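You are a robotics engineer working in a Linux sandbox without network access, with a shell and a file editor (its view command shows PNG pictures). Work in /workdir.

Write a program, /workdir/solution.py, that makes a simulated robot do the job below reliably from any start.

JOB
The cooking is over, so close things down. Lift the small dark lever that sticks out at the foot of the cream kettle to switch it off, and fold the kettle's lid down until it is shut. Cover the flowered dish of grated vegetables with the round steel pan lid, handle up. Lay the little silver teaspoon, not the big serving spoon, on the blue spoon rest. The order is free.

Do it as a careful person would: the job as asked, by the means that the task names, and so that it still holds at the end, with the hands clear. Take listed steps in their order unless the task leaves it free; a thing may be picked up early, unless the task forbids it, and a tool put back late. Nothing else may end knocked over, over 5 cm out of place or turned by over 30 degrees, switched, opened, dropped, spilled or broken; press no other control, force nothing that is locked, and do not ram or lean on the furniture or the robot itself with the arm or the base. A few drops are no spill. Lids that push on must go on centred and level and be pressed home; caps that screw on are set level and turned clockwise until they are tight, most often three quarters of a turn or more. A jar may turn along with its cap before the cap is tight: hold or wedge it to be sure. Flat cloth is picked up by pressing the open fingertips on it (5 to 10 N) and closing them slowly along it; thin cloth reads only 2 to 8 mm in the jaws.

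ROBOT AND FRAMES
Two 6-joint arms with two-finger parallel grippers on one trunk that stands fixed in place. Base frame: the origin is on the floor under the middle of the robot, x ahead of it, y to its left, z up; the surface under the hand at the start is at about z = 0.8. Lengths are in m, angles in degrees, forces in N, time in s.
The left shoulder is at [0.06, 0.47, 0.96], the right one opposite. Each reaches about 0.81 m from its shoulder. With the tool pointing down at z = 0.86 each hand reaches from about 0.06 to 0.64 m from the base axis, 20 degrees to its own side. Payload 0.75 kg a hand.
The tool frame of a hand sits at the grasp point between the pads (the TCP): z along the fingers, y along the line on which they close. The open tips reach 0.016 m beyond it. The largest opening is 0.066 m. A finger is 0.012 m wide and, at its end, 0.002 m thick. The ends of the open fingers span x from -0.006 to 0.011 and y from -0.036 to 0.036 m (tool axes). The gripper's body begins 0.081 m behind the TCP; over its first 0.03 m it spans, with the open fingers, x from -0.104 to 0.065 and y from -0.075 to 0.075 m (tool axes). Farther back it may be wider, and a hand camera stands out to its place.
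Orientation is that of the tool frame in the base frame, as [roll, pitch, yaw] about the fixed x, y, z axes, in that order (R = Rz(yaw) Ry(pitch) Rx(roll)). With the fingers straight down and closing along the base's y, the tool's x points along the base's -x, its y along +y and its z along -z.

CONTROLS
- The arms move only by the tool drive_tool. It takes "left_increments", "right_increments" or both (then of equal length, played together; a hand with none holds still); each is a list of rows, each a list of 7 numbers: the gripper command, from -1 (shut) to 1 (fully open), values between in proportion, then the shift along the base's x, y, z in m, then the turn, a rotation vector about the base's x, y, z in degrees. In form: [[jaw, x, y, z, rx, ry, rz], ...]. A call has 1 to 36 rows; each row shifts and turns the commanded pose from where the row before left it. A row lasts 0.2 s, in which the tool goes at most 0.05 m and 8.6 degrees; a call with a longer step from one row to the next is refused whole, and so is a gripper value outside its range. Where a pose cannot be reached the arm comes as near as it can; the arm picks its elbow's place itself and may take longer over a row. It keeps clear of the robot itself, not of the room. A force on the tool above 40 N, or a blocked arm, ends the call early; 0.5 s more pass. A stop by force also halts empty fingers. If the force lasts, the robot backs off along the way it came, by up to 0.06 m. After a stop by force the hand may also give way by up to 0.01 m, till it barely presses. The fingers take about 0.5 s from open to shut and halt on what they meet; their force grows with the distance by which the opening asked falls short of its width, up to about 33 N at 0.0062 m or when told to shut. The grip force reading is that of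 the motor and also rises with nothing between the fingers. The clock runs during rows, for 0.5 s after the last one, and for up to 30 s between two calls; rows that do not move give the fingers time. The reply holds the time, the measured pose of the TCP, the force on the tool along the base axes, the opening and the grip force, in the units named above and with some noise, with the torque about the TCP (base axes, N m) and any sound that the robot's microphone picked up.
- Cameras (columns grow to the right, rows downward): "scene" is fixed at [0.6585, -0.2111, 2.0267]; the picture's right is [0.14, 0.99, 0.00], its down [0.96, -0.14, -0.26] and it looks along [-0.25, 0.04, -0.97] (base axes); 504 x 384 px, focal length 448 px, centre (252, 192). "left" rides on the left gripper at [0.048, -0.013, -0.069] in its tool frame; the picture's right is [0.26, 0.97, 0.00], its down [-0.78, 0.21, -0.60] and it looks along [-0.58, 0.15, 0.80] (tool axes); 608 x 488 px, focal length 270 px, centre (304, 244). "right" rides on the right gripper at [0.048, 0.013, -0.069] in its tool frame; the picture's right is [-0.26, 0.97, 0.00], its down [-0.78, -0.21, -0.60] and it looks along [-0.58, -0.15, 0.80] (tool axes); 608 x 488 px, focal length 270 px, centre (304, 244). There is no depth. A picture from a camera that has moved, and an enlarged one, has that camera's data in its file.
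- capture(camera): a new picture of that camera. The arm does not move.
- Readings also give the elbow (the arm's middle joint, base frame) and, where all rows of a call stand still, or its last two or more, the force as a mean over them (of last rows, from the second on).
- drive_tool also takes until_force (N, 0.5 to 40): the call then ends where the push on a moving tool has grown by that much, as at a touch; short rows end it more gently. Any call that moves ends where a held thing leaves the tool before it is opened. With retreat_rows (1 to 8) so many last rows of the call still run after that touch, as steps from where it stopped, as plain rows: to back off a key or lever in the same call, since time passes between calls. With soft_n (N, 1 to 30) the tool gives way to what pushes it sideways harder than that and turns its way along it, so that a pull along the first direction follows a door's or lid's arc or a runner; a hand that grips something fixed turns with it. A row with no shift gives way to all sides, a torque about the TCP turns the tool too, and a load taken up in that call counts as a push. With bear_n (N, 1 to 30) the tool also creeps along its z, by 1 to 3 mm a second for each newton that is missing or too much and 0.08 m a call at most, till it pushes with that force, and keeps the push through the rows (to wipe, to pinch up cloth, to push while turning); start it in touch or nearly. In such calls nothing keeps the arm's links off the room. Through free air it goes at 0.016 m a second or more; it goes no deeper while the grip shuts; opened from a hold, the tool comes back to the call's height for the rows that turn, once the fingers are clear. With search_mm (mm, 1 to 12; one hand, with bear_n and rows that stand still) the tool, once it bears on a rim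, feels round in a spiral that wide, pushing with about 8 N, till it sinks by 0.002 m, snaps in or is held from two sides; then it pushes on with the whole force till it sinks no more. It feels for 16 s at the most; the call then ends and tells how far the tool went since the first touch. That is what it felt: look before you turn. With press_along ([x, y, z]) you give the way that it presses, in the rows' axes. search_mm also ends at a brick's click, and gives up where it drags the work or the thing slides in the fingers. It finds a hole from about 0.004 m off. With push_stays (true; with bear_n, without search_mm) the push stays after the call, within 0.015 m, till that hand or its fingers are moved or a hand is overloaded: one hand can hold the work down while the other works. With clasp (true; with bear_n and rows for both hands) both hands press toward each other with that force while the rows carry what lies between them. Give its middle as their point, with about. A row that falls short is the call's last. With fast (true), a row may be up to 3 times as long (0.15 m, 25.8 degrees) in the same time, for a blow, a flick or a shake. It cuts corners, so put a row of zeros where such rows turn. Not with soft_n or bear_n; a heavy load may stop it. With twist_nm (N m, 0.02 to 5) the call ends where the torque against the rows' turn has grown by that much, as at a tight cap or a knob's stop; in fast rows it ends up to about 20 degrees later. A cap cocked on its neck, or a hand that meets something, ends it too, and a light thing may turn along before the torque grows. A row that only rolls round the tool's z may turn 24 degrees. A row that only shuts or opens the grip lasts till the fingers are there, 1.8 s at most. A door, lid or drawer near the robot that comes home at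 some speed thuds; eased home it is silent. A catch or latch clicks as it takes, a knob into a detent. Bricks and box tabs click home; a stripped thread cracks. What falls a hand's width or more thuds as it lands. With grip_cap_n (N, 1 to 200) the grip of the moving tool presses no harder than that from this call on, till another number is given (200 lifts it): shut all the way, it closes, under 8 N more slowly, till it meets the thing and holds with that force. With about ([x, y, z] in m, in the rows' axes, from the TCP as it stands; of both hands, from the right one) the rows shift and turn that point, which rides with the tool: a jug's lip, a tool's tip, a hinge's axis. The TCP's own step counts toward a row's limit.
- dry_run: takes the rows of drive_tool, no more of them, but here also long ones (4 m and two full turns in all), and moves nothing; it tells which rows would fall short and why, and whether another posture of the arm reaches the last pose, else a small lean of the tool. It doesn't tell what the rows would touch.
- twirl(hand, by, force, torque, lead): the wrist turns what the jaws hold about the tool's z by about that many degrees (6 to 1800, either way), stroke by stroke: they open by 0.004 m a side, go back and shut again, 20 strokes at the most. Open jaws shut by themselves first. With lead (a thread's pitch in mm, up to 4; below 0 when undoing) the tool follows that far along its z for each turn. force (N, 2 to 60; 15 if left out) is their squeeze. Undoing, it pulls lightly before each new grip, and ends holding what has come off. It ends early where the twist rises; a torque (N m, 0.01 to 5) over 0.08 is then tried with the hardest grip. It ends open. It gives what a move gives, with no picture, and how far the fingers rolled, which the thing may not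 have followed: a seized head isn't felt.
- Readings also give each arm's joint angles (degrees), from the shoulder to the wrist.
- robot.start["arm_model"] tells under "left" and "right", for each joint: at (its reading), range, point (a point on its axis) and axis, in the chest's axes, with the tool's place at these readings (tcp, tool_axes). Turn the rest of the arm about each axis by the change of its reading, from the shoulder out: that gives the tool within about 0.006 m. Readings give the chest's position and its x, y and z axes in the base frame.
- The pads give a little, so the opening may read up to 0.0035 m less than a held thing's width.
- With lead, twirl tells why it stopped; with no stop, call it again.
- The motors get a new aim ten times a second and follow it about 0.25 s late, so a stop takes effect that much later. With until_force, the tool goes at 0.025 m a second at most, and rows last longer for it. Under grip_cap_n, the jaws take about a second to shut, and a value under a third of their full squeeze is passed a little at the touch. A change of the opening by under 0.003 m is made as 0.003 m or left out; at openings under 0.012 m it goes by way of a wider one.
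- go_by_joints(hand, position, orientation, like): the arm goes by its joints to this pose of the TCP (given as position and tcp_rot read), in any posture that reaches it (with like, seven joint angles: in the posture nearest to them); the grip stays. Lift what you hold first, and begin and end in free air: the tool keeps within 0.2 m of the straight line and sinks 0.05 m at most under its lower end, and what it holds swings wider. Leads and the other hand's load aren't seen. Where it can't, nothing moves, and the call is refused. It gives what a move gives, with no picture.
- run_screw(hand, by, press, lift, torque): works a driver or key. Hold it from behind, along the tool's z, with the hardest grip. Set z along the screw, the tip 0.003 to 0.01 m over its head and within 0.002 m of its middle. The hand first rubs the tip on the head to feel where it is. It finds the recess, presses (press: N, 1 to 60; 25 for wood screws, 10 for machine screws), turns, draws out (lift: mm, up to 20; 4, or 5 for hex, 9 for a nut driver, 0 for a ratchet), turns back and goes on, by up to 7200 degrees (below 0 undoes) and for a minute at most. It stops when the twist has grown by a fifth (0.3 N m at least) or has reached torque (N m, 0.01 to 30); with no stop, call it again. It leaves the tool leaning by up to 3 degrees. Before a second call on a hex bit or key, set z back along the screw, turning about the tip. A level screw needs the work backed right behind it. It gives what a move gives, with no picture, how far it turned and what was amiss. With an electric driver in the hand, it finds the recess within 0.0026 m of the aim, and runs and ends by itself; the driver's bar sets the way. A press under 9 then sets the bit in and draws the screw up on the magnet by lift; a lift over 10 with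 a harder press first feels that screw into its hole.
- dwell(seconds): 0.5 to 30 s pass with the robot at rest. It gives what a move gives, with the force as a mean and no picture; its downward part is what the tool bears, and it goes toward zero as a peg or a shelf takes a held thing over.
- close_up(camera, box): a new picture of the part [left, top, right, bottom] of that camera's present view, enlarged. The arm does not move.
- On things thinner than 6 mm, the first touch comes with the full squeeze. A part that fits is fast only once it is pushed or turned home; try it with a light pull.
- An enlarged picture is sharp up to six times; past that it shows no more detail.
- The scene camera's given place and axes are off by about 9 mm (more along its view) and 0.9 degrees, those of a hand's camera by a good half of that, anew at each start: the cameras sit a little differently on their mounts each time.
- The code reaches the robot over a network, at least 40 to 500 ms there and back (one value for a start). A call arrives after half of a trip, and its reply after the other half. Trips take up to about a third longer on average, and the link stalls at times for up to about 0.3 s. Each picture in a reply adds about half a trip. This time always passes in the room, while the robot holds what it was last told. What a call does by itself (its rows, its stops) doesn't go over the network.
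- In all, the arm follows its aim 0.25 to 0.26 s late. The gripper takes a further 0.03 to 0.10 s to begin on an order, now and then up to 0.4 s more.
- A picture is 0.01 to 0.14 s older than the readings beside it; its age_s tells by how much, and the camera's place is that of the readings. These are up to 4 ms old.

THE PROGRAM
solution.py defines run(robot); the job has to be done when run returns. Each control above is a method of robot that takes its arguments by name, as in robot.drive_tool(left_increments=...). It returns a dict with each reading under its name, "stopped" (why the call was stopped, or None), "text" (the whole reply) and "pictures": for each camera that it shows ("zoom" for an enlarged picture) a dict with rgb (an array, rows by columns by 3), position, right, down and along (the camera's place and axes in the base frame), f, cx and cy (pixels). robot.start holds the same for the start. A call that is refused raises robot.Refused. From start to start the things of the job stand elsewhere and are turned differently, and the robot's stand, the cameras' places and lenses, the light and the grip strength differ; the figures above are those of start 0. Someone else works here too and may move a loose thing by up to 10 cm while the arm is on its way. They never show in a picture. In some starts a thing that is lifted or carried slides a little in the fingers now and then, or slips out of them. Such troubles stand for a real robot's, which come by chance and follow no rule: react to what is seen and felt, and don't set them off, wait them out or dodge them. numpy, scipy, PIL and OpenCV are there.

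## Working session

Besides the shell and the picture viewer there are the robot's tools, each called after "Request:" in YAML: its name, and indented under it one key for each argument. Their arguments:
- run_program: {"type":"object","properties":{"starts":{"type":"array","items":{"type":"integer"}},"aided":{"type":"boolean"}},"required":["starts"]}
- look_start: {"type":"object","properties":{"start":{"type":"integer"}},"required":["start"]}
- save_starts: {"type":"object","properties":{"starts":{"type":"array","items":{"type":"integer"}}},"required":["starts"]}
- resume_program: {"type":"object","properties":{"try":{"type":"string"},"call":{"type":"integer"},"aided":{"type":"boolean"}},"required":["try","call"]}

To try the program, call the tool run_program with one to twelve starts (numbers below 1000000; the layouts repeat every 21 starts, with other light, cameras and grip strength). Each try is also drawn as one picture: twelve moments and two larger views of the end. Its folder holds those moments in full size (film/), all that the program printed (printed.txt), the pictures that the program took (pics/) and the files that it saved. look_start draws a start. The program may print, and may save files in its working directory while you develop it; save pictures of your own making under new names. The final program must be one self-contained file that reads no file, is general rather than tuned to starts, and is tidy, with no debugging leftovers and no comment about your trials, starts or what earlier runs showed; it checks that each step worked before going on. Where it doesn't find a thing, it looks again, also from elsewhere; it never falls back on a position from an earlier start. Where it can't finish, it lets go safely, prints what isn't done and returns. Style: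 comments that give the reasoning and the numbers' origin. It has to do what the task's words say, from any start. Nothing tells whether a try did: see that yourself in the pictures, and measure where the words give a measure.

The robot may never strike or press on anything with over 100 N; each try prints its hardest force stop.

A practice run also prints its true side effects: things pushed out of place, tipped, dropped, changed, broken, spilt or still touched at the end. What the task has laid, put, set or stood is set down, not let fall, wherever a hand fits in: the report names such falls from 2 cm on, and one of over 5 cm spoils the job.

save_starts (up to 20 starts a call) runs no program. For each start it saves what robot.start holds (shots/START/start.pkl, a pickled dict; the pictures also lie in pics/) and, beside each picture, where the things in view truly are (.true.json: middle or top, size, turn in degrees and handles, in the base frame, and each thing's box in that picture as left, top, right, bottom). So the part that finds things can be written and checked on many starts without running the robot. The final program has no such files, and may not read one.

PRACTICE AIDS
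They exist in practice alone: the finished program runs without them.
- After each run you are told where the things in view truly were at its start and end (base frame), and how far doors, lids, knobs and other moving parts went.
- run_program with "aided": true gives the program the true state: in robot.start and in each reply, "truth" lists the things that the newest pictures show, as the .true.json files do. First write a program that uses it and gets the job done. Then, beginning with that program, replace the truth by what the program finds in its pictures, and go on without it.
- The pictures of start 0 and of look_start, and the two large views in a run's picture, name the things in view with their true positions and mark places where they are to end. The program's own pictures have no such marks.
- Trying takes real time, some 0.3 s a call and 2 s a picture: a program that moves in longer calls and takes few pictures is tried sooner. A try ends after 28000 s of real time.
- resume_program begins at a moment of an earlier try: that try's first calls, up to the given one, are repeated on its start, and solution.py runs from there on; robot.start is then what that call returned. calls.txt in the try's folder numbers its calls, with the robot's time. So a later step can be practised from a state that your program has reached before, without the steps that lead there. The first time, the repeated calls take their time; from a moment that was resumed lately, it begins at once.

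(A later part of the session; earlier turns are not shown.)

```bash
cd /workdir; cat dev/src/00_head.py dev/src/10_geom.py dev/src/20_map.py dev/src/25_scene.py dev/src/30_arm.py
```

```text
"""Close the kitchen down: teaspoon on its rest, kettle off and shut, pan lid on the dish.

Everything is measured in one frame: the counter as the scene camera shows it.  The hand
camera finds its own place in that frame by matching the wood grain, which calibrates the
arm to about a millimetre.  The right arm does all the work.  Lengths are in m.
"""
import copy
import functools
import itertools

import cv2
import numpy as np
from scipy.ndimage import map_coordinates
from scipy.optimize import least_squares, minimize
from scipy.spatial import cKDTree

TOP = 0.8                                    # height of the counter, from the task
UP = np.array([0.0, 0.0, 1.0])
FULL_OPENING = 0.066
# In the tool's axes.  The task gives the camera's place and the reach of the tips; their
# middle lies 0.0043 m along x, by the fingers' outline in the hand camera.
TIP = np.array([0.0043, 0.0, 0.016])
MOUNT = np.array([0.048, 0.013, -0.0685])


class Trouble(Exception):
    """A step did not work out; the message says how."""


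# ---------------------------------------------------------------- geometry

def turn(vector):
    """Rotation matrix of a rotation vector in radians."""
    return cv2.Rodrigues(np.asarray(vector, float))[0]


def turn_vector(matrix):
    """Rotation vector of a rotation matrix; exact for small turns too."""
    half = np.array([matrix[2, 1] - matrix[1, 2], matrix[0, 2] - matrix[2, 0],
                     matrix[1, 0] - matrix[0, 1]]) / 2
    return half if np.trace(matrix) > 2.9999 else cv2.Rodrigues(matrix)[0].ravel()


def upright(matrix):
    """The nearest true rotation to axes that were given rounded."""
    u, _, vt = np.linalg.svd(matrix)
    return u @ vt


def heading(degrees):
    """Level unit vector in that direction."""
    return np.array([np.cos(np.radians(degrees)), np.sin(np.radians(degrees)), 0.0])


def bearing(vector):
    return float(np.degrees(np.arctan2(vector[1], vector[0])))


def wrap(degrees, period=360):
    return (degrees + period / 2) % period - period / 2


def gap(a, b):
    """Distance between two places, seen from above."""
    return float(np.hypot(a[0] - b[0], a[1] - b[1]))


def at_height(place, z):
    return np.array([place[0], place[1], z])


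def circle(centre, radius, count=72):
    angles = np.linspace(0, 2 * np.pi, count, endpoint=False)
    return centre + radius * np.stack([np.cos(angles), np.sin(angles), 0 * angles], -1)


def grid(centre, reach, step):
    """Level raster round a centre; its rows run along x and its columns along y."""
    x, y = (np.arange(-round(r / step), round(r / step) + 1) * step
            for r in np.broadcast_to(reach, 2))
    return centre + np.stack(np.broadcast_arrays(x[:, None], y[None, :], 0.0), -1)


def hand_pose(tip, yaw, lean=0.0, toward=None):
    """A pose of the hand as six numbers between which one can interpolate.

    They are the place of the fingertips, the lean as a level vector in degrees and the
    yaw, which is not wrapped, so that it also says which way round the wrist turns.  The
    fingers close across the yaw; the camera is on the side away from it.
    """
    return np.r_[tip, lean * heading(yaw if toward is None else toward)[:2], yaw]


def hand_axes(pose):
    lean = turn(np.radians([pose[4], -pose[3], 0]))
    return lean @ turn(np.radians(pose[5]) * UP) @ np.diag([-1.0, 1.0, -1.0])


def shifted(pose, shift):
    return pose + np.r_[shift, 0, 0, 0]


def backed(pose, distance):
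    """The pose drawn back along the fingers."""
    return shifted(pose, -distance * hand_axes(pose)[:, 2])


def between(poses, speed):
    """A pose for each row of 0.2 s along straight lines through the poses."""
    rows = []
    for a, b in zip(poses, poses[1:]):
        # 6 degrees leave room for the friction's share under a row's 8.6.
        count = np.ceil(max(np.linalg.norm((b - a)[:3]) / (0.2 * speed), np.linalg.norm((b - a)[3:]) / 6, 1))
        rows += list(np.linspace(a, b, int(count) + 1)[1:])
    return np.array(rows)


def blur(image, sigma):
    return cv2.GaussianBlur(image, (0, 0), sigma)


def pick(image, pixels):
    """Values of a one-channel image at (column, row) places of any shape."""
    return map_coordinates(image, [pixels[..., 1], pixels[..., 0]], order=1, mode='nearest')


class View:
    """A picture with its camera's place.  'free' is 0 where the fingers hide the room."""

    def __init__(self, picture):
        self.rgb = np.asarray(picture['rgb'], np.float32)
        self.focal = float(picture['f'])
        self.centre = np.array([picture['cx'], picture['cy']], float) - 0.5
        self.place = np.array(picture['position'], float)
        self.axes = upright(np.column_stack([picture[k] for k in ('right', 'down', 'along')]))
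        self.free = np.ones(self.rgb.shape[:2], np.float32)

    def moved(self, place, axes):
        other = copy.copy(self)
        other.place, other.axes = place, axes
        return other

    def project(self, points):
        local = (np.asarray(points, float) - self.place) @ self.axes
        return self.centre + self.focal * local[..., :2] / np.maximum(local[..., 2:], 1e-3)

    def rays(self, pixels):
        flat = (np.asarray(pixels, float) - self.centre) / self.focal
        return np.concatenate([flat, np.ones(flat.shape[:-1] + (1,))], -1) @ self.axes.T

    def on_level(self, pixels, z):
        rays = self.rays(pixels)
        return self.place + rays * (z - self.place[2]) / rays[..., 2:]

    def sample(self, image, points):
        """The image's values where these points show; 0 outside the picture."""
        pixels = self.project(points).astype(np.float32)
        table = pixels if pixels.ndim == 3 else pixels[None]
        values = cv2.remap(image, table, None, cv2.INTER_LINEAR)
        return values if pixels.ndim == 3 else values[0]

    def sees(self, points):
        return self.sample(self.free, points) > 0.99


# ---------------------------------------------------------------- the counter as a map

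def wood(view):
    """1 where the picture shows bare counter: its red is 1.4 to 1.8 times its green."""
    red, green, blue = np.moveaxis(blur(view.rgb, 1) + 2, -1, 0)
    return ((red > 1.22 * green) & (red > 1.3 * blue) & (red > 30)) * view.free


def grain(view, points, margin):
    """The wood's grain on a raster, coarse and fine, and where the raster shows wood.

    Red minus blue is free of the white glare, which differs between cameras.  Each band
    is scaled to the same contrast everywhere, so that exposure does not matter.
    """
    bare = cv2.erode(wood(view), np.ones((margin, margin)), borderValue=0)
    mask = (view.sample(bare, points) > 0.99).astype(np.float32)
    tone = np.log(np.maximum(view.rgb[..., 0] - view.rgb[..., 2], 0) + 8)
    tone = view.sample(tone, points)

    def mean(values, sigma):
        return blur(values * mask, sigma) / np.maximum(blur(mask, sigma), 1e-3)

    def band(small, large):
        detail = mean(tone, small) - mean(tone, large)
        return mask * detail / np.sqrt(mean(detail ** 2, 2 * large) + 1e-4)

    return band(2.2, 12), band(1, 6), mask


class CounterMap:
    """The grain of the counter from above, in which a hand camera can find its place."""

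    STEP = 0.0015

    def __init__(self, views, centre, reach):
        points = grid(centre, reach, self.STEP)
        self.corner = points[0, 0]
        self.coarse, self.fine, self.mask = np.zeros((3,) + points.shape[:2], np.float32)
        for view in views:
            inside = cv2.erode(view.sees(points).astype(np.uint8), np.ones((7, 7))) > 0
            for layer, part in zip((self.coarse, self.fine, self.mask), grain(view, points, 3)):
                layer[inside] = part[inside]

    def read(self, layer, points):
        cells = ((points - self.corner)[..., 1::-1] / self.STEP).astype(np.float32)
        table = cells if cells.ndim == 3 else cells[None]
        return cv2.remap(layer, table, None, cv2.INTER_LINEAR).reshape(points.shape[:-1])

    def patch(self, view):
        """The grain that a hand camera sees, out to where its view gets too flat."""
        below = at_height(view.place, TOP)
        reach = min(2.4 * (view.place[2] - TOP), 0.45)
        points = grid(below, reach, self.STEP)
        coarse, fine, mask = grain(view, points, 7)
        mask *= np.linalg.norm(points - below, axis=-1) < reach
        return points, coarse * mask, fine * mask, mask

    def candidates(self, view, points, values, mask, tilt, shift):
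        """The best few camera poses within that tilt (degrees) and shift, by correlation."""
        step = 3 * self.STEP
        cells = np.argwhere(mask > 0)
        (top, left), (bottom, right) = cells.min(0), cells.max(0)
        box = np.array([[left, top], [right, top], [right, bottom], [left, bottom]])
        marks = np.vstack([points[box[:, 1], box[:, 0]], points[mask > 0].mean(0)])
        centre = marks[:4].mean(0)
        raster = grid(centre, (marks[2] - centre)[:2], step)
        ground = self.read(self.coarse, grid(centre, (marks[2] - centre)[:2] + shift, step))
        slack = (np.array(ground.shape) - raster.shape[:2]) / 2
        found = []
        for angles in itertools.product(np.arange(-tilt, tilt + 1, 2.0), repeat=3):
            if np.linalg.norm(angles) > 1.15 * tilt:
                continue
            tipped = turn(np.radians(angles))
            rays = (marks - view.place) @ tipped.T
            landed = view.place + rays * (TOP - view.place[2]) / rays[:, 2:]
            back = marks[4] - landed[4]
            corners = (landed[:4] + back - raster[0, 0])[:, 1::-1] / step
            warp = cv2.getPerspectiveTransform(np.float32(box), np.float32(corners))
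            piece = cv2.warpPerspective(values, warp, raster.shape[1::-1])
            _, peak, _, (column, row) = cv2.minMaxLoc(cv2.matchTemplate(ground, piece, cv2.TM_CCORR))
            offset = back + np.r_[([row, column] - slack) * step, 0]
            found.append((peak / np.sqrt(np.sum(piece ** 2) + 1),
                          view.moved(view.place + offset, tipped @ view.axes)))
        return [guess for _, guess in sorted(found, key=lambda f: -f[0])[:6]]

    def align(self, view, rays, values, mask, layer):
        """Gauss-Newton fit of the camera's pose to one layer; rays are in its own axes."""
        skip = 1 + int(np.sqrt(mask.sum() / 8000))
        chosen = mask[::skip, ::skip] > 0
        rays, values = rays[::skip, ::skip][chosen], values[::skip, ::skip][chosen]
        if len(values) < 200:
            return 0.0, view, None
        slopes = [cv2.Sobel(layer, cv2.CV_32F, *d, scale=1 / 8 / self.STEP) for d in ((0, 1), (1, 0))]
        for _ in range(12):
            arms = rays @ view.axes.T
            arms *= (TOP - view.place[2]) / np.minimum(arms[:, 2:], -1e-3)
            points = view.place + arms
            mapped, known = self.read(layer, points), self.read(self.mask, points) > 0.99
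            slope = np.column_stack([self.read(s, points) for s in slopes])
            slope = np.column_stack([slope, -np.sum(slope * arms[:, :2], 1) / arms[:, 2]])
            jacobian = np.column_stack([slope, np.cross(arms, slope)])
            weight = known / (1 + ((values - mapped) / 0.7) ** 2)
            normal = jacobian.T @ (jacobian * weight[:, None])
            step = 1.3 * np.linalg.solve(normal + np.diag([1e4] * 3 + [1e2] * 3),
                                         jacobian.T @ (weight * (values - mapped)))
            view = view.moved(view.place + step[:3], turn(step[3:]) @ view.axes)
        values, mapped = values[known], mapped[known]
        match = values @ mapped / np.sqrt((values @ values) * (mapped @ mapped) + 1e-9)
        # The blur ties some ten cells together, so only every tenth counts as news.
        return match * min(1, known.mean() / 0.7), view, normal * skip ** 2 / 10

    def locate(self, view, tilt, shift):
        """(correlation, view at its true pose, information matrix of that pose)."""
        points, coarse, _, mask = self.patch(view)
        if mask.sum() < 2000:
            return 0.0, view, None
        rays = (points - view.place) @ view.axes
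        guesses = self.candidates(view, points, coarse, mask, tilt, shift) if tilt else [view]
        result = max((self.align(g, rays, coarse, mask, self.coarse) for g in guesses),
                     key=lambda r: r[0])
        for sharp in (False, True):
            view = result[1]
            if result[0] < 0.3 or view.place[2] < TOP + 0.02:
                return 0.0, view, None
            points, coarse, fine, mask = self.patch(view)
            result = self.align(view, (points - view.place) @ view.axes, fine if sharp else coarse,
                                mask, self.fine if sharp else self.coarse)
        return result


def scene_view(robot, centre, reach, detail):
    """The scene camera's view of a patch of the counter, pieced together from close-ups.

    'detail' is the size of a pixel on the counter.  Each close-up has an exposure of its
    own, so each is scaled to the whole picture's.
    """
    whole = View(robot.capture(camera='scene')['pictures']['scene'])
    size = np.array(whole.rgb.shape[1::-1])
    wanted = whole.project(grid(centre, reach, 0.01)).reshape(-1, 2)
    wanted = np.clip(wanted, 0, size - 1)
    low, high = np.floor(wanted.min(0)), np.ceil(wanted.max(0)) + 1
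    zoom = np.clip(np.linalg.norm(centre - whole.place) / whole.focal / detail, 1.2, 6)
    tile = np.round(size / zoom)
    view = copy.copy(whole)
    view.focal, view.centre = whole.focal * zoom, (whole.centre - low) * zoom
    columns, rows = np.int32((high - low) * zoom)
    points = view.place + view.rays(np.stack(np.meshgrid(np.arange(columns), np.arange(rows)), -1))
    view.rgb, view.free = whole.sample(whole.rgb, points), whole.sample(whole.free, points)
    counts = np.ceil(np.maximum((high - low - 4) / (tile - 4), 1)).astype(int)
    starts = [np.linspace(a, b - t, n) if n > 1 else [(a + b - t) / 2]
              for a, b, t, n in zip(low, high, tile, counts)]
    for corner in itertools.product(*starts):
        corner = np.clip(np.round(corner), 0, size - tile)
        if not np.all((wanted >= corner) & (wanted < corner + tile), 1).any():
            continue
        box = [int(edge) for edge in np.r_[corner, corner + tile]]
        part = View(robot.close_up(camera='scene', box=box)['pictures']['zoom'])
        inside, pixels = part.sees(points), part.sample(part.rgb, points)
        view.rgb[inside] = pixels[inside] * view.rgb[inside].mean(0) / pixels[inside].mean(0)
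    return view


# ---------------------------------------------------------------- the arm

def read_axes(reply):
    roll, pitch, yaw = np.radians(reply['right_tcp_rot'])
    return turn([0, 0, yaw]) @ turn([0, pitch, 0]) @ turn([roll, 0, 0])


class Chain:
    """Kinematics of the right arm as its readings have it, for the fingertips."""

    def __init__(self, start):
        model = start['arm_model']['right']
        self.used = [i for i, (low, high) in enumerate(model['range']) if high > low]
        chest, frame = np.array(start['chest position']), np.array(start['chest axes']).T
        self.zero = np.radians(model['at'])[self.used]
        self.limits = np.radians(model['range'])[self.used]
        self.points = chest + np.array(model['point'])[self.used] @ frame.T
        axes = np.array(model['axis'])[self.used] @ frame.T
        self.axes = axes / np.linalg.norm(axes, axis=1, keepdims=True)
        self.tool = upright(frame @ np.array(model['tool_axes']).T)
        self.tip = chest + frame @ model['tcp'] + self.tool @ TIP
        self.shoulder = self.points[1]

    def forward(self, joints):
        """(tip, tool axes, points on the joints, axes of the joints)."""
        rotation, shift, points, axes = np.eye(3), np.zeros(3), [], []
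        for point, axis, angle in zip(self.points, self.axes, joints - self.zero):
            points.append(rotation @ point + shift)
            axes.append(rotation @ axis)
            rotation = rotation @ turn(axis * angle)
            shift = points[-1] - rotation @ point
        return rotation @ self.tip + shift, rotation @ self.tool, np.array(points), np.array(axes)

    def inverse(self, tip, tool, joints):
        """Joints for that pose, by Newton steps from the given ones; None if out of reach."""
        for _ in range(40):
            place, axes, points, spins = self.forward(joints)
            miss = np.r_[tip - place, turn_vector(tool @ axes.T)]
            if np.abs(miss).max() < 2e-5:
                return joints
            jacobian = np.vstack([np.cross(spins, place - points).T, spins.T])
            step = np.linalg.solve(jacobian.T @ jacobian + 1e-6 * np.eye(6), jacobian.T @ miss)
            joints = joints + step * min(1, 0.3 / np.abs(step).max())
        return None


def finger_edges(view, camera, opening):
    """Pixels along the outline of both fingertips, and the normals that point off them.

    The corners and slopes are those of the fingers in the hand camera's pictures.
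    """
    along = np.linspace(0.1, 0.9, 12)[:, None]
    pixels, normals = [], []
    for side in (-1, 1):
        outer, near, far = np.array([[0.0092, side * (opening / 2 + 0.0024), TIP[2]],
                                     [0.0092, side * opening / 2, TIP[2]],
                                     [-0.0006, side * opening / 2, TIP[2]]])
        for a, b in ((outer + 0.03 * np.array([0.203, side * 0.43, -1]), outer), (near, far),
                     (far, far + 0.03 * np.array([-0.36, side * 0.1, -1]))):
            line = view.project(a + along * (b - a) - camera[..., None, :])
            run = line[..., -1:, :] - line[..., :1, :]
            run *= side / np.linalg.norm(run, axis=-1, keepdims=True)
            pixels.append(line)
            normals.append(np.broadcast_to(run[..., ::-1] * [-1, 1], line.shape))
    return np.concatenate(pixels, -2), np.concatenate(normals, -2)


def find_mount(views, lens, opening):
    """Where the hand camera really sits, from the outline of the open fingers.

    The fingers are black and stay put, so the brightest of several views shows them
    against a light ground.  The mount may be a centimetre or more from the given one.
    """
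    image = blur(np.max([v.rgb.max(-1) for v in views], 0), 1)
    view = views[0].moved(np.zeros(3), lens)
    offsets = np.arange(-0.015, 0.0151, 0.0015)
    trials = MOUNT + np.array(list(itertools.product(offsets, repeat=3)))
    pixels, normals = finger_edges(view, trials, opening)
    soft = np.log(blur(image, 2) + 15)
    inside, outside = pick(soft, pixels - 5 * normals), pick(soft, pixels + 5 * normals)
    mount = trials[np.argmax(np.mean(np.minimum(outside - inside, 0.7) - 0.5 * inside, 1))]
    for reach in (8, 4, 3):
        pixels, normals = finger_edges(view, mount, opening)
        across = np.arange(-reach, reach + 0.1, 0.25)
        probes = pixels[:, None] + across[:, None] * normals[:, None]
        rise = pick(image, probes + normals[:, None]) - pick(image, probes - normals[:, None])
        edges, clear = pixels + across[rise.argmax(1), None] * normals, rise.max(1) > 15
        mount = least_squares(
            lambda m: np.r_[clear * np.sum((finger_edges(view, m, opening)[0] - edges) * normals, 1),
                            (m - MOUNT) / 0.01], mount, loss='soft_l1', x_scale=1e-3).x
    return mount


class Arm:
    """The right arm, moved and read in the frame of the counter's map."""

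    # Spread of what is calibrated: six joint offsets (the task says 2 to 6 degrees at the
    # hand); the map's shift, turn and scale, from the scene camera's 9 mm and 0.9 degrees;
    # and the hand camera's turn on its mount, a good half of that.
    SPREAD = np.array([0.04] * 6 + [0.02] * 3 + [0.015] * 3 + [0.012] + [0.008] * 3)
    PIVOT = np.array([0.45, -0.2, TOP])

    def __init__(self, robot):
        self.robot = robot
        self.chain = Chain(robot.start)
        self.errors = np.zeros(len(self.SPREAD))
        self.sightings = []
        self.mount = MOUNT
        self.lens = read_axes(robot.start).T @ View(robot.start['pictures']['right']).axes
        self.play = np.zeros(6)
        self.order = FULL_OPENING
        self.note(robot.start)
        self.yaw = np.degrees(self.joints[0] - self.joints[5])

    def note(self, reply):
        """Take over the readings; the pose is read finer than the joints, so refine them."""
        self.reply = reply
        self.opening = reply['right_width']
        joints = np.radians(reply['right_joint angles'])[self.chain.used]
        axes = read_axes(reply)
        finer = self.chain.inverse(reply['right_position'] + axes @ TIP, axes, joints)
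        self.joints = joints if finer is None or np.abs(finer - joints).max() > 0.05 else finer

    # -- where the hand truly is

    def placed(self, joints, errors=None):
        """Tip and tool axes in the map at these readings."""
        errors = self.errors if errors is None else errors
        tip, axes, _, _ = self.chain.forward(joints + errors[:6])
        twist = turn(errors[9:12])
        return self.PIVOT + errors[6:9] + (1 + errors[12]) * twist @ (tip - self.PIVOT), twist @ axes

    def camera(self, joints, errors=None):
        errors = self.errors if errors is None else errors
        tip, axes = self.placed(joints, errors)
        axes = axes @ turn(errors[13:])
        return tip + axes @ (self.mount - TIP), axes @ self.lens

    def bones(self, joints):
        """Shoulder, elbow and wrist in the map."""
        read_tip, _, points, _ = self.chain.forward(joints + self.errors[:6])
        return points[[1, 2, 4]] + self.placed(joints)[0] - read_tip

    @property
    def tip(self):
        return self.placed(self.joints)[0]

    @property
    def pose(self):
        tip, axes = self.placed(self.joints)
        lean = np.degrees(np.arccos(np.clip(-axes[2, 2], -1, 1)))
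        pose = hand_pose(tip, 0, lean, bearing(axes[:, 2]))
        closing = hand_axes(pose).T @ axes[:, 1]
        yaw = bearing([closing[1], closing[0]])
        pose[5] = self.yaw + wrap(yaw - self.yaw)
        return pose

    def misfit(self, sighting, errors):
        joints, seen, whiten = sighting
        place, axes = self.camera(joints, errors)
        return whiten @ np.r_[place - seen.place, turn_vector(axes @ seen.axes.T)]

    def learn(self, joints, seen, information):
        """Fit the arm's errors to all poses at which the hand camera has found itself."""
        # No fit of rigid links is better than about 1 mm and a quarter of a degree.
        floor = np.diag([0.001] * 3 + [0.004] * 3) ** 2
        spread = np.linalg.inv(information + np.eye(6)) + floor
        self.sightings.append((joints, seen, np.linalg.inv(np.linalg.cholesky(spread))))
        self.errors = least_squares(
            lambda e: np.concatenate([self.misfit(s, e) for s in self.sightings] + [e / self.SPREAD]),
            self.errors, x_scale=self.SPREAD, loss='soft_l1', f_scale=2.5).x

    def picture(self):
        """A new picture of the hand camera, at its calibrated pose and with the fingers masked."""
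        view = View(self.robot.capture(camera='right')['pictures']['right'])
        own = view.moved(self.mount, self.lens)
        for side in (-1, 1):
            wedge = [[x, side * (self.opening / 2 + y), z]
                     for xs, ys, z in (((-0.003, 0.012), (-0.002, 0.005), 0.018),
                                       ((-0.03, 0.026), (-0.002, 0.036), -0.058))
                     for x in xs for y in ys]
            hull = cv2.convexHull(np.int32(own.project(wedge)))
            cv2.fillConvexPoly(view.free, hull, 0)
        return view.moved(*self.camera(self.joints))

    # -- planning

    def joints_for(self, pose, near):
        """Readings at which the hand has that pose, or None where the arm can't hold it."""
        errors = self.errors
        back = turn(errors[9:12]).T
        tip = self.PIVOT + back @ (pose[:3] - self.PIVOT - errors[6:9]) / (1 + errors[12])
        joints = self.chain.inverse(tip, back @ hand_axes(pose), near + errors[:6])
        if joints is None:
            return None
        joints = joints - errors[:6]
        room = np.minimum(joints - self.chain.limits[:, 0], self.chain.limits[:, 1] - joints)
        return joints if room.min() > np.radians(3) else None

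    def route(self, poses, joints=None):
        """Joints for each of a series of poses, or None if one is out of reach."""
        if joints is None:
            # Start from a middling posture: turned to the place, elbow up, hand down.
            way = bearing(poses[0][:3] - self.chain.shoulder)
            joints = np.radians([way, 20, 90, 0, 70, way - poses[0][5]])
        route = []
        for pose in poses:
            joints = self.joints_for(pose, joints)
            if joints is None:
                return None
            route.append(joints)
        return route

    # -- moving

    def friction(self, joints):
        """How far each joint trails its command; the shoulder's grows with its load."""
        reach = gap(self.chain.forward(joints)[0], self.chain.shoulder)
        return np.radians([0.12, 0.35 + 1.2 * reach, 0.42, 0.18, 0.18, 0.18])

    def commanded(self, joints):
        tip, axes, _, _ = self.chain.forward(joints + self.play)
        return tip - axes @ TIP, axes

    def drive(self, rows, **options):
        reply = self.robot.drive_tool(right_increments=np.array(rows, float).tolist(), **options)
        self.note(reply)
        if reply['stopped'] or 'out of reach' in reply['text']:
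            self.play = np.zeros(6)
            raise Trouble('the arm stopped: %s' % (reply['stopped'] or 'out of reach'))

    def follow(self, route, extra=0.0, patience=2):
        """Drive through these readings, leading each joint by its friction.

        The rows start from where the hand is read to be, so whatever else holds it off
        its command (sag, a load) is carried along and needs no model.
        """
        jaw = 2 * self.order / FULL_OPENING - 1
        joints, rows = self.joints, []
        place, axes = self.commanded(joints)
        for goal in route:
            band = self.friction(goal)
            self.play = np.clip(self.play + 8 * (goal - joints) + extra, -band, band)
            joints = goal
            next_place, next_axes = self.commanded(joints + extra)
            step = np.r_[next_place - place, np.degrees(turn_vector(next_axes @ axes.T))]
            parts = int(np.ceil(max(np.linalg.norm(step[:3]) / 0.048, np.linalg.norm(step[3:]) / 8.4, 1)))
            rows += [np.r_[jaw, step / parts]] * parts
            place, axes = next_place, next_axes
        rows.append(np.r_[jaw, np.zeros(6)])
        try:
            for first in range(0, len(rows), 36):
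                self.drive(rows[first:first + 36])
        except Trouble as trouble:
            # With the elbow nearly straight, the joints' friction alone can read as 40 N.
            if not patience or 'force' not in str(trouble) or self.joints[2] > np.radians(70):
                raise
            reached = np.argmin(np.abs(route - self.joints).max(1))
            self.follow(route[reached:], patience=patience - 1)

    def move(self, *poses, speed=0.15, within=None):
        """Go through the poses; with 'within', creep on till the tips are that near."""
        route = self.route(between((self.pose,) + poses, speed), self.joints)
        if route is None:
            raise Trouble('the way is out of reach')
        self.yaw = poses[-1][5]
        self.follow(route)
        stuck = np.zeros(6, bool)
        for _ in range(5 if within else 0):
            if np.linalg.norm(self.tip - poses[-1][:3]) < within:
                break
            before, miss = self.joints, route[-1] - self.joints
            # A joint that did not answer a small step is still inside its friction.
            self.follow(route[-1:], stuck * np.sign(miss) * np.radians(0.15))
            stuck = (np.abs(self.joints - before) < 0.3 * np.abs(miss)) & (np.abs(miss) > np.radians(0.1))

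    def set_opening(self, opening, **options):
        self.order = opening
        self.drive([np.r_[2 * opening / FULL_OPENING - 1, np.zeros(6)]] * 2, **options)
```

```bash
cd /workdir; cat dev/src/40_find.py dev/src/42_solid.py dev/src/45_kettle.py
```

```text
# ---------------------------------------------------------------- colours

def hues(view):
    """Brightness, ln(red / green) and ln(green / blue) of each pixel.

    The ratios hardly change with the light.  Wood has about 0.45 and 0.4, steel and white
    china 0 to 0.15 in both, the rest -0.5 and -0.6, the vegetables 0.15 and 1.2.
    """
    red, green, blue = np.moveaxis(blur(view.rgb, 0.6) + 6, -1, 0)
    return np.maximum(np.maximum(red, green), blue), np.log(red / green), np.log(green / blue)


def ramp(values, none, full):
    return np.clip((values - none) / (full - none), 0, 1)


def greyness(view):
    _, warm, _ = hues(view)
    return ramp(warm, 0.4, 0.05) * ramp(warm, -0.4, -0.1)


def blueness(view):
    _, warm, yellow = hues(view)
    return ramp(warm + yellow, 0.3, -0.6)


def yellowness(view):
    _, warm, yellow = hues(view)
    return ramp(yellow - 2 * np.abs(warm), 0.1, 0.6)


def whiteness(view):
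    bright, warm, yellow = hues(view)
    return ramp(bright, 80, 130) * ramp(warm, 0.35, 0.18) * ramp(np.abs(yellow), 0.6, 0.35)


def blackness(view):
    bright, warm, _ = hues(view)
    return ramp(bright, 125, 85) * ramp(np.abs(warm), 0.35, 0.15)


def paleness(view):
    """Pale, bare wood, which has about 0.1 and 0.3."""
    bright, warm, yellow = hues(view)
    return ramp(bright, 90, 140) * ramp(warm, 0.35, 0.2) * ramp(np.abs(yellow - 0.38), 0.3, 0.15)


# ---------------------------------------------------------------- flat things, by their outline

class Sighted:
    """Where a thing is: the middle of its foot, its yaw, and how well it fitted (0 to 1)."""

    def __init__(self, place, yaw=0.0, size=1.0):
        self.place, self.yaw, self.size = np.array(place, float), float(yaw), size
        self.score = 0.0

    def points(self, own):
        """Points given in the thing's own axes, in the map."""
        return self.place + self.size * np.asarray(own, float) @ turn(np.radians(self.yaw) * UP).T

    def pose(self, own):
        """A pose of the hand given in the thing's own axes, in the map."""
        lean = turn(np.radians(self.yaw) * UP)[:2, :2] @ own[3:5]
        return np.r_[self.points(own[:3]), lean, own[5] + self.yaw]


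def climb(score, guess, strides, is_round=False):
    """The best pose near a guess, by score(thing, stride), in ever smaller strides (m).

    A round thing has no yaw to fit; its size is fitted instead, as the map's scale is up
    to 2.5 % off.
    """
    def posed(v):
        place = guess.place + [v[0] / 1000, v[1] / 1000, 0]
        if is_round:
            return Sighted(place, guess.yaw, 1 + 0.03 * np.tanh(v[2] / 3))
        return Sighted(place, guess.yaw + v[2])

    best = np.zeros(3)
    for stride in strides:
        start = best + 700 * stride * np.eye(4, 3, -1)
        best = minimize(lambda v: -score(posed(v), stride), best, method='Nelder-Mead',
                        options=dict(initial_simplex=start, xatol=0.1, fatol=1e-3, maxfev=150)).x
    return posed(best)


class Outline:
    """The rim of a thing that is the same on both sides of its x axis.

    It fits where the measure of its colour is high just inside and low just outside.
    """

    def __init__(self, stations, colour, neck=None, slant=0.0):
        """'stations' are (x, half width, height) from end to end; 'slant' is dz/dy.

        A thing without a neck is round; else handle and bowl, which meet at x = neck,
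        must both fit: the bars of a trivet make good handles.
        """
        side = np.array(stations, float)
        run = np.r_[0, np.cumsum(np.linalg.norm(np.diff(side[:, :2], axis=0), axis=1))]
        even = (np.arange(50) + 0.5) / 50 * run[-1]
        side = np.column_stack([np.interp(even, run, column) for column in side.T])
        normals = np.cross(UP, np.gradient(side, axis=0))
        normals /= np.linalg.norm(normals, axis=1, keepdims=True)
        self.edge = np.vstack([side, side * [1, -1, 1]])
        self.edge[:, 2] += slant * self.edge[:, 1]
        self.normals = np.vstack([normals, normals * [1, -1, 1]])
        self.colour, self.is_round = colour, neck is None
        x = self.edge[:, 0]
        self.parts = np.array([np.isfinite(x)] if self.is_round else [x < neck, x >= neck])

    def pairs(self, width):
        """Points that far inside and outside the rim, but never past the middle line."""
        inward = np.minimum(width, np.abs(self.edge[:, 1:2] / self.normals[:, 1:2]))
        return self.edge - inward * self.normals, self.edge + width * self.normals

    def layers(self, view):
        return self.colour(view)[..., None]

    def steps(self, inner, outer, seen):
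        return np.mean(inner - outer, 0)[:, 0], seen

    def contrast(self, view, layers, thing, width, partly):
        """Mean step across the rim; it falls off where too little of it is in view.

        Steps of three widths make a peak at the best fit, where one would make a plateau.
        """
        points = thing.points([self.pairs(share * width) for share in (0.4, 0.7, 1)])
        points = points.swapaxes(0, 1).reshape(6, -1, 3)
        inner, outer = view.sample(layers, points).reshape(2, 3, len(self.edge), -1)
        steps, seen = self.steps(inner, outer, view.sees(points).all(0))
        if partly:
            return float(np.sum(steps * seen) / max(seen.sum(), 0.25 * len(seen)))
        means = self.parts @ (steps * seen) / np.maximum(self.parts @ (1.0 * seen), 0.6 * self.parts.sum(1))
        return float(np.prod(np.maximum(means, 1e-3)) ** (1 / len(means)))

    def fit(self, view, guess, layers=None, partly=False):
        """The best fit near a guess, scored across up to 0.004 m each way."""
        layers = self.layers(view) if layers is None else layers
        found = climb(lambda thing, width: self.contrast(view, layers, thing, width, partly),
                      guess, (0.008, 0.004, 0.002), self.is_round)
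        found.score = self.contrast(view, layers, found, 0.004, partly)
        return found

    def sift(self, flat):
        return flat[..., 0]

    def search(self, view, centre, reach, count=4, partly=False):
        """The likeliest places, best first, within that reach of a centre at foot height."""
        layers = self.layers(view)
        step, height = 0.002, self.edge[:, 2].mean()
        half = int(np.abs(self.edge[:, :2]).max() / step) + 5
        raster = grid(centre + height * UP, np.add(reach, half * step), step)
        seen = view.sees(raster).astype(np.float32)
        flat = self.sift(view.sample(layers, raster).reshape(seen.shape + (-1,))) * seen
        # What is hidden is filled in from its surroundings, so that it makes no edges.
        flat = blur(np.where(seen > 0, flat, blur(flat, 6) / np.maximum(blur(seen, 6), 0.01)), 0.8)
        yaws = np.arange(0, 1 if self.is_round else 360, 4)
        scores = np.ones((len(yaws),) + tuple(np.array(flat.shape) - 2 * half), np.float32)
        for (which, yaw), part in itertools.product(enumerate(yaws), self.parts):
            kernel = np.zeros((2 * half + 1,) * 2, np.float32)
            for sign, own in zip((1, -1), self.pairs(0.005)):
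                cells = np.int32(np.round(Sighted(np.zeros(3), yaw).points(own[part]) / step)) + half
                np.add.at(kernel, (cells[:, 0], cells[:, 1]), sign)
            scores[which] *= np.maximum(cv2.matchTemplate(flat, kernel, cv2.TM_CCORR), 0)
        found = []
        for _ in range(count):
            which, row, column = np.unravel_index(scores.argmax(), scores.shape)
            guess = Sighted(raster[row + half, column + half] - height * UP, yaws[which])
            found.append(self.fit(view, guess, layers, partly))
            alike = np.abs(wrap(yaws - guess.yaw)) < 30
            scores[alike, max(row - 10, 0):row + 11, max(column - 10, 0):column + 11] = -1
        return sorted(found, key=lambda thing: -thing.score)


class Slender(Outline):
    """A thin steel thing: it must stand out on both sides at once, as no mere edge does.

    Glare turns the wood as grey as steel, so a step in brightness counts as well.
    """

    def layers(self, view):
        bright, warm, yellow = hues(view)
        return np.dstack([self.colour(view), warm / 0.3, yellow / 0.4, np.log(bright) / 0.9])

    def steps(self, inner, outer, seen):
        steps = np.mean(np.sqrt(inner[..., 0]) * np.tanh(np.linalg.norm((inner - outer)[..., 1:], axis=-1)), 0)
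        # The better side counts a little, for a spoon that lies along the counter's edge.
        steps = 0.8 * steps.reshape(2, -1).min(0) + 0.2 * steps.reshape(2, -1).max(0)
        return np.tile(steps, 2), np.tile(seen.reshape(2, -1).all(0), 2)

    def sift(self, flat):
        """Grey that is narrower than 0.04 m, and grey that glitters."""
        grey, light = flat[..., 0].copy(), flat[..., 3].copy()
        disc = cv2.getStructuringElement(cv2.MORPH_ELLIPSE, (21, 21))
        glitter = np.tanh(5 * blur(np.abs(light - cv2.medianBlur(light, 5)), 1.2))
        return cv2.morphologyEx(grey, cv2.MORPH_TOPHAT, disc) + 2 * grey * glitter


def arc(centre, length, width, height, first=180, last=0):
    """Stations along half an ellipse, or part of it."""
    return [(centre + length * np.cos(a), width * np.sin(a), height)
            for a in np.radians(np.linspace(first, last, 25))]


# Shapes as triangulated from pictures, from the middle of each thing's foot; x points to the
# bowl of the spoon and of the rest.  At 0.14 m the outline fits no serving spoon.  The rest
# has a round bottom and lies tipped by 8 degrees.
SPOON = Slender(arc(-0.066, 0.004, 0.0047, 0.002, 180, 90)
                + [(-0.043, 0.0045, 0.0025), (-0.006, 0.0029, 0.0096), (0.012, 0.0023, 0.013),
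                   (0.021, 0.0027, 0.013)] + arc(0.046, 0.0235, 0.0145, 0.0097, 165, 0),
                greyness, neck=0.023)
REST = Outline(arc(-0.086, 0.023, 0.0238, 0.0105, 180, 90) + [(-0.012, 0.0245, 0.0147)]
               + arc(0.05, 0.0595, 0.0475, 0.018, 145, 0), blueness, neck=0.0, slant=0.14)
DISH_RADIUS, DISH_HEIGHT, LID_RADIUS = 0.0875, 0.048, 0.0825
ON_DISH = 0.045              # the lid's foot, where the dish's flared wall is as wide as it
DISH = Outline(arc(0, DISH_RADIUS, DISH_RADIUS, DISH_HEIGHT), whiteness)
LID = Outline(arc(0, LID_RADIUS, LID_RADIUS, 0.005), greyness)
KETTLE_BASE = Outline(arc(0, 0.09, 0.09, 0.012), blackness)
# The wooden spoon stands in the pot, so its handle reaches out high above the counter.
STIRRER = Outline(arc(-0.092, 0.008, 0.008, 0.255, 180, 90) + [(0.072, 0.0065, 0.152), (0.1, 0.02, 0.135)],
                  paleness, neck=-0.02)
STRAP = np.array([(x, 0, np.interp(abs(x), [0.025, 0.047], [0.033, 0.012]))
                  for x in np.linspace(-0.055, 0.055, 45)])


def strap_direction(view, lid):
    """(yaw, strength) of the lid's strap handle: a line of sharp edges on smooth steel."""
    size = view.focal * 0.001 / np.linalg.norm(lid.place - view.place)
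    light = np.log(hues(view)[0] + 15)
    sharp = np.abs(blur(light, 0.6 * size) - blur(light, 2.5 * size))
    sharp = np.minimum(sharp / 0.15, 1) * ramp(yellowness(view), 0.3, 0)
    strip = STRAP + np.linspace(-0.005, 0.005, 7)[:, None, None] * [0, 1, 0]
    yaws = np.arange(0, 180)
    points = np.array([Sighted(lid.place, yaw).points(strip).reshape(-1, 3) for yaw in yaws])
    seen = view.sees(points)
    strengths = np.sum(view.sample(sharp, points) * seen, 1) / np.maximum(seen.sum(1), 100)
    return yaws[strengths.argmax()], strengths.max() - np.median(strengths)


def find_grooves(view, centre, reach):
    """The lid by the two dark grooves near its rim, which show on any ground.

    The lid scores 0.24 or more, the open dish 0.06.
    """
    light = np.log(view.rgb.max(-1) + 15)
    rings = np.array([circle(0.005 * UP, 0.0735 + off, 60) for off in (-0.0042, -0.002, 0, 0.002, 0.0042)])
    lids = [Sighted(place, 0, size) for place in grid(centre, reach, 0.001).reshape(-1, 3)
            for size in (0.985, 1, 1.015)]
    for lid in lids:
        points = lid.place + lid.size * rings
        seen, tones = view.sees(points).all(0), view.sample(light, points)
        depths = np.tanh((np.minimum(tones[:-2:2], tones[2::2]) - tones[1::2]) / 0.1).mean(0)
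        lid.score = np.sum(np.maximum(depths, -0.25) * seen) / max(seen.sum(), 20)
    return best_of(lids, 0.15)


def share(view, measure, thing, radius, own_centre):
    """Mean of a measure over what is in view of a level disc on a thing."""
    points = thing.points(np.vstack([circle(np.array(own_centre), radius * r, 30) for r in (0.3, 0.6, 0.9)]))
    seen = view.sees(points)
    return float(np.sum(view.sample(measure, points) * seen) / max(seen.sum(), 10))


def best_of(things, least):
    """The thing with the best score, or None if that is under the least that will do."""
    best = max(things, key=lambda thing: thing.score)
    return best if best.score >= least else None


def find_spoon(view, centre, reach):
    """A spoon scores 0.6 or more; other thin grey things 0.3, as they have no glittering bowl."""
    light, grey = np.log(hues(view)[0]), greyness(view)
    found = SPOON.search(view, centre, reach, 6)
    for spoon in found:
        mean = share(view, light, spoon, 0.011, (0.046, 0, 0.007))
        glitter = share(view, np.abs(light - mean), spoon, 0.011, (0.046, 0, 0.007))
        inside, outside = (view.sample(grey, spoon.points(p)).mean() for p in SPOON.pairs(0.005))
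        spoon.score *= ramp(glitter, 0.05, 0.25) * ramp(inside - outside, 0.05, 0.35)
    return best_of(found, 0.45)


def find_rest(view, centre, reach):
    return best_of(REST.search(view, centre, reach, 2), 0.55)


def find_stirrer(view, centre, reach):
    return best_of(STIRRER.search(view, centre, reach), 0.4)


def find_dish(view, centre, reach):
    """Of the white dishes, the one with the yellow shreds in it."""
    found, yellow = DISH.search(view, centre, reach), yellowness(view)
    for dish in found:
        dish.score *= ramp(share(view, yellow, dish, 0.04, (0, 0, 0.025)), 0.1, 0.5)
    return best_of(found, 0.55)


def find_lid(view, centre, reach):
    """The steel disc with a strap across it; its yaw is that of the strap."""
    found = LID.search(view, centre, reach, 3)
    for lid in found:
        lid.yaw, strength = strap_direction(view, lid)
        lid.score *= ramp(strength, 0.05, 0.22)
    return best_of(found, 0.4)


# ---------------------------------------------------------------- solids, as points on their surface

def lathe(*profile, spacing=0.005):
    """A round body with this profile of (radius, height)."""
    rings = []
    for a, b in zip(np.array(profile), np.array(profile)[1:]):
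        for radius, z in np.linspace(a, b, int(np.linalg.norm(b - a) / spacing) + 2):
            rings.append(circle(z * UP, radius, int(2 * np.pi * radius / spacing) + 1))
    return np.vstack(rings)


def rod(a, b, radius):
    """A rod with round ends."""
    way = np.subtract(b, a)
    length = np.linalg.norm(way)
    tube = lathe((0, -radius), (0.7 * radius, -0.7 * radius), (radius, 0), (radius, length),
                 (0.7 * radius, length + 0.7 * radius), (0, length + radius))
    tilt = np.arccos(way[2] / length) * heading(bearing(way) + 90)
    return a + tube @ turn(tilt).T


def block(low, high, spacing=0.005):
    lines = [np.linspace(a, b, int((b - a) / spacing) + 2) for a, b in zip(low, high)]
    points = np.array(list(itertools.product(*lines)))
    return points[np.any((points == low) | (points == high), 1)]


def filled(outline):
    return np.vstack([outline.edge * [1, part, 1] for part in (0, 0.25, 0.5, 0.75, 1)])


SOLIDS = {
    'spoon': SPOON.edge,
    'rest': np.vstack([filled(REST), REST.edge]),
    'dish': lathe((0.045, 0), (DISH_RADIUS, 0.05), (0, 0.05)),
    'stirrer': rod([-0.098, 0, 0.258], [0.1, 0, 0.135], 0.015),
    'lid': np.vstack([lathe((LID_RADIUS, 0), (LID_RADIUS, 0.005), (0, 0.015)), STRAP]),
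}
# The gripper within the task's bounds: the fingers' rail, a camera block on either side of
# it and the motors up to the wrist, in the tool's axes.
GRIPPER_PARTS = [block((-0.035, -0.075, -0.111), (0.035, 0.075, -0.081), 0.012),
                 block((-0.104, -0.027, -0.127), (-0.035, 0.027, -0.081), 0.012),
                 block((0.035, -0.008, -0.111), (0.065, 0.034, -0.064), 0.012),
                 lathe((0.04, -0.111), (0.04, -0.24), (0, -0.245), spacing=0.018)]
GRIPPER = np.vstack(GRIPPER_PARTS)
FOREARM_RADIUS = 0.045


def fingers(opening):
    """The fingers are wedges, as in finger_edges."""
    return np.array([(x, side * (opening / 2 + y), TIP[2] - back)
                     for back in np.arange(0, 0.09, 0.006) for side in (-1, 1)
                     for x in np.linspace(-0.0006 - 0.36 * back, 0.0092 + 0.203 * back, 3)
                     for y in (0, min(0.0024 + 0.43 * back, 0.035))])


def hand_solid(opening):
    """The whole hand, from its tips."""
    return np.vstack([fingers(opening), GRIPPER]) - TIP


# ---------------------------------------------------------------- the kettle

# The kettle as triangulated from pictures: from the middle of its foot, x to the spout.
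LEVER_BEARING = 120
LAMP = 0.109 * heading(LEVER_BEARING) + 0.033 * UP      # in the middle of the lever's paddle
LEVER = np.vstack([block((0.098, -0.013, 0.026), (0.124, 0.013, 0.033)),
                   block((0.078, -0.004, 0.031), (0.098, 0.004, 0.037))]
                  ) @ turn(np.radians(LEVER_BEARING) * UP).T
HINGE = np.array([-0.062, 0.0, 0.215])
WIDE_OPEN = 82
BASE = lathe((0.0895, 0), (0.0895, 0.022), (0.078, 0.027))
BODY = lathe((0.078, 0.027), (0.061, 0.212))
MOUTH = np.vstack([lathe((0.061, 0.212), (0, 0.212)), rod([0.05, 0, 0.2], [0.078, 0, 0.206], 0.007)])
GRIP_LINE = [(-0.075, 0, 0.06), (-0.114, 0, 0.06), (-0.129, 0, 0.08), (-0.124, 0, 0.17),
             (-0.105, 0, 0.195), (-0.065, 0, 0.198)]
GRIP = [rod(a, b, 0.011) for a, b in zip(GRIP_LINE, GRIP_LINE[1:])]
FLAP = lathe((0, 0.213), (0.06, 0.213), (0.06, 0.219), (0, 0.226))
FLAP = FLAP[FLAP[:, 0] < 0.048]
KNOB = lathe((0.004, 0.225), (0.011, 0.237), (0, 0.244)) + [0.013, 0, 0]


def swung(points, angle):
    """Points of the shut kettle lid, with the lid open by that angle."""
    return HINGE + (points - HINGE) @ turn([0, -np.radians(angle), 0]).T


def kettle_parts(angle):
    """The kettle's convex parts from the bottom up, each with whether it is cream."""
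    dark = [MOUTH] + GRIP + [swung(FLAP, angle), swung(KNOB, angle)]
    return [(BASE, False), (LEVER, False), (BODY, True)] + [(part, False) for part in dark]


def kettle_match(view, layers, kettle, parts):
    """How much of a drawing of the kettle from above has the right colour, less how much has not."""
    hulls = [(view.project(kettle.points(part)), cream) for part, cream in parts]
    every = np.vstack([hull for hull, _ in hulls])
    low = np.clip(np.int32(every.min(0)) - 1, 0, np.array(layers.shape[1::-1]) - 2)
    window = layers[low[1]:max(int(every[:, 1].max()), low[1]) + 2,
                    low[0]:max(int(every[:, 0].max()), low[0]) + 2]
    drawing = np.zeros(window.shape, np.uint8)
    for hull, cream in hulls:
        cv2.fillConvexPoly(drawing, cv2.convexHull(np.int32(16 * (hull - low))),
                           (not cream, cream), shift=4)
    # A kettle covers about 0.035 m2 of the counter.
    full = 0.035 * (view.focal / np.linalg.norm(view.place - kettle.place)) ** 2
    return float(np.sum(drawing * window)) / full


def corners(parts):
    """The parts with only as many of their points as a drawing needs."""
    ways = lathe(*[(0.012 * np.sin(a), 0.012 * np.cos(a)) for a in np.linspace(0, np.pi, 5)])
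    ways = np.vstack([ways, circle(np.zeros(3), 1, 24) + 0.3 * UP, circle(np.zeros(3), 1, 24) - 0.3 * UP])
    return [(part[np.unique(np.argmax(part @ ways.T, 0))], cream) for part, cream in parts]


def find_kettle(view, centre, reach):
    """The kettle in a view from above, with its lid's angle as 'open_by'."""
    layers = 2 * np.dstack([blackness(view), whiteness(view)]) - 1
    layers *= view.free[..., None]
    shapes = {angle: corners(kettle_parts(angle)) for angle in (0, 20, 40, 60, WIDE_OPEN)}
    guesses = [(Sighted(base.place, yaw), angle) for base in KETTLE_BASE.search(view, centre, reach, 5)
               for yaw in range(0, 360, 12) for angle in (0, WIDE_OPEN)]
    kettle, angle = max(guesses, key=lambda g: kettle_match(view, layers, g[0], shapes[g[1]]))
    kettle = climb(lambda thing, _: kettle_match(view, layers, thing, shapes[angle]), kettle, (0.008, 0.003))
    kettle.score, kettle.open_by = max((kettle_match(view, layers, kettle, parts), angle)
                                       for angle, parts in shapes.items())
    return kettle


def find_lamp(view, kettle):
    """Where the lever's lamp shines, or None: it is 100 or more brighter than all round it."""
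    raster = grid(kettle.points(LAMP), 0.03, 0.0005)
    light = view.sample(view.rgb[..., 2], raster) * view.sees(raster)
    ring = cv2.circle(np.zeros((41, 41), np.uint8), (20, 20), 18, 1, 2)
    dot = (blur(light, 2.5) - cv2.dilate(blur(light, 1), ring))[24:-24, 24:-24]
    mark('lamp', dot=dot.max(), view=view)  # DEV
    if dot.max() < 50:
        return None
    return raster[24:-24, 24:-24][dot > 0.7 * dot.max()].mean(0)
```

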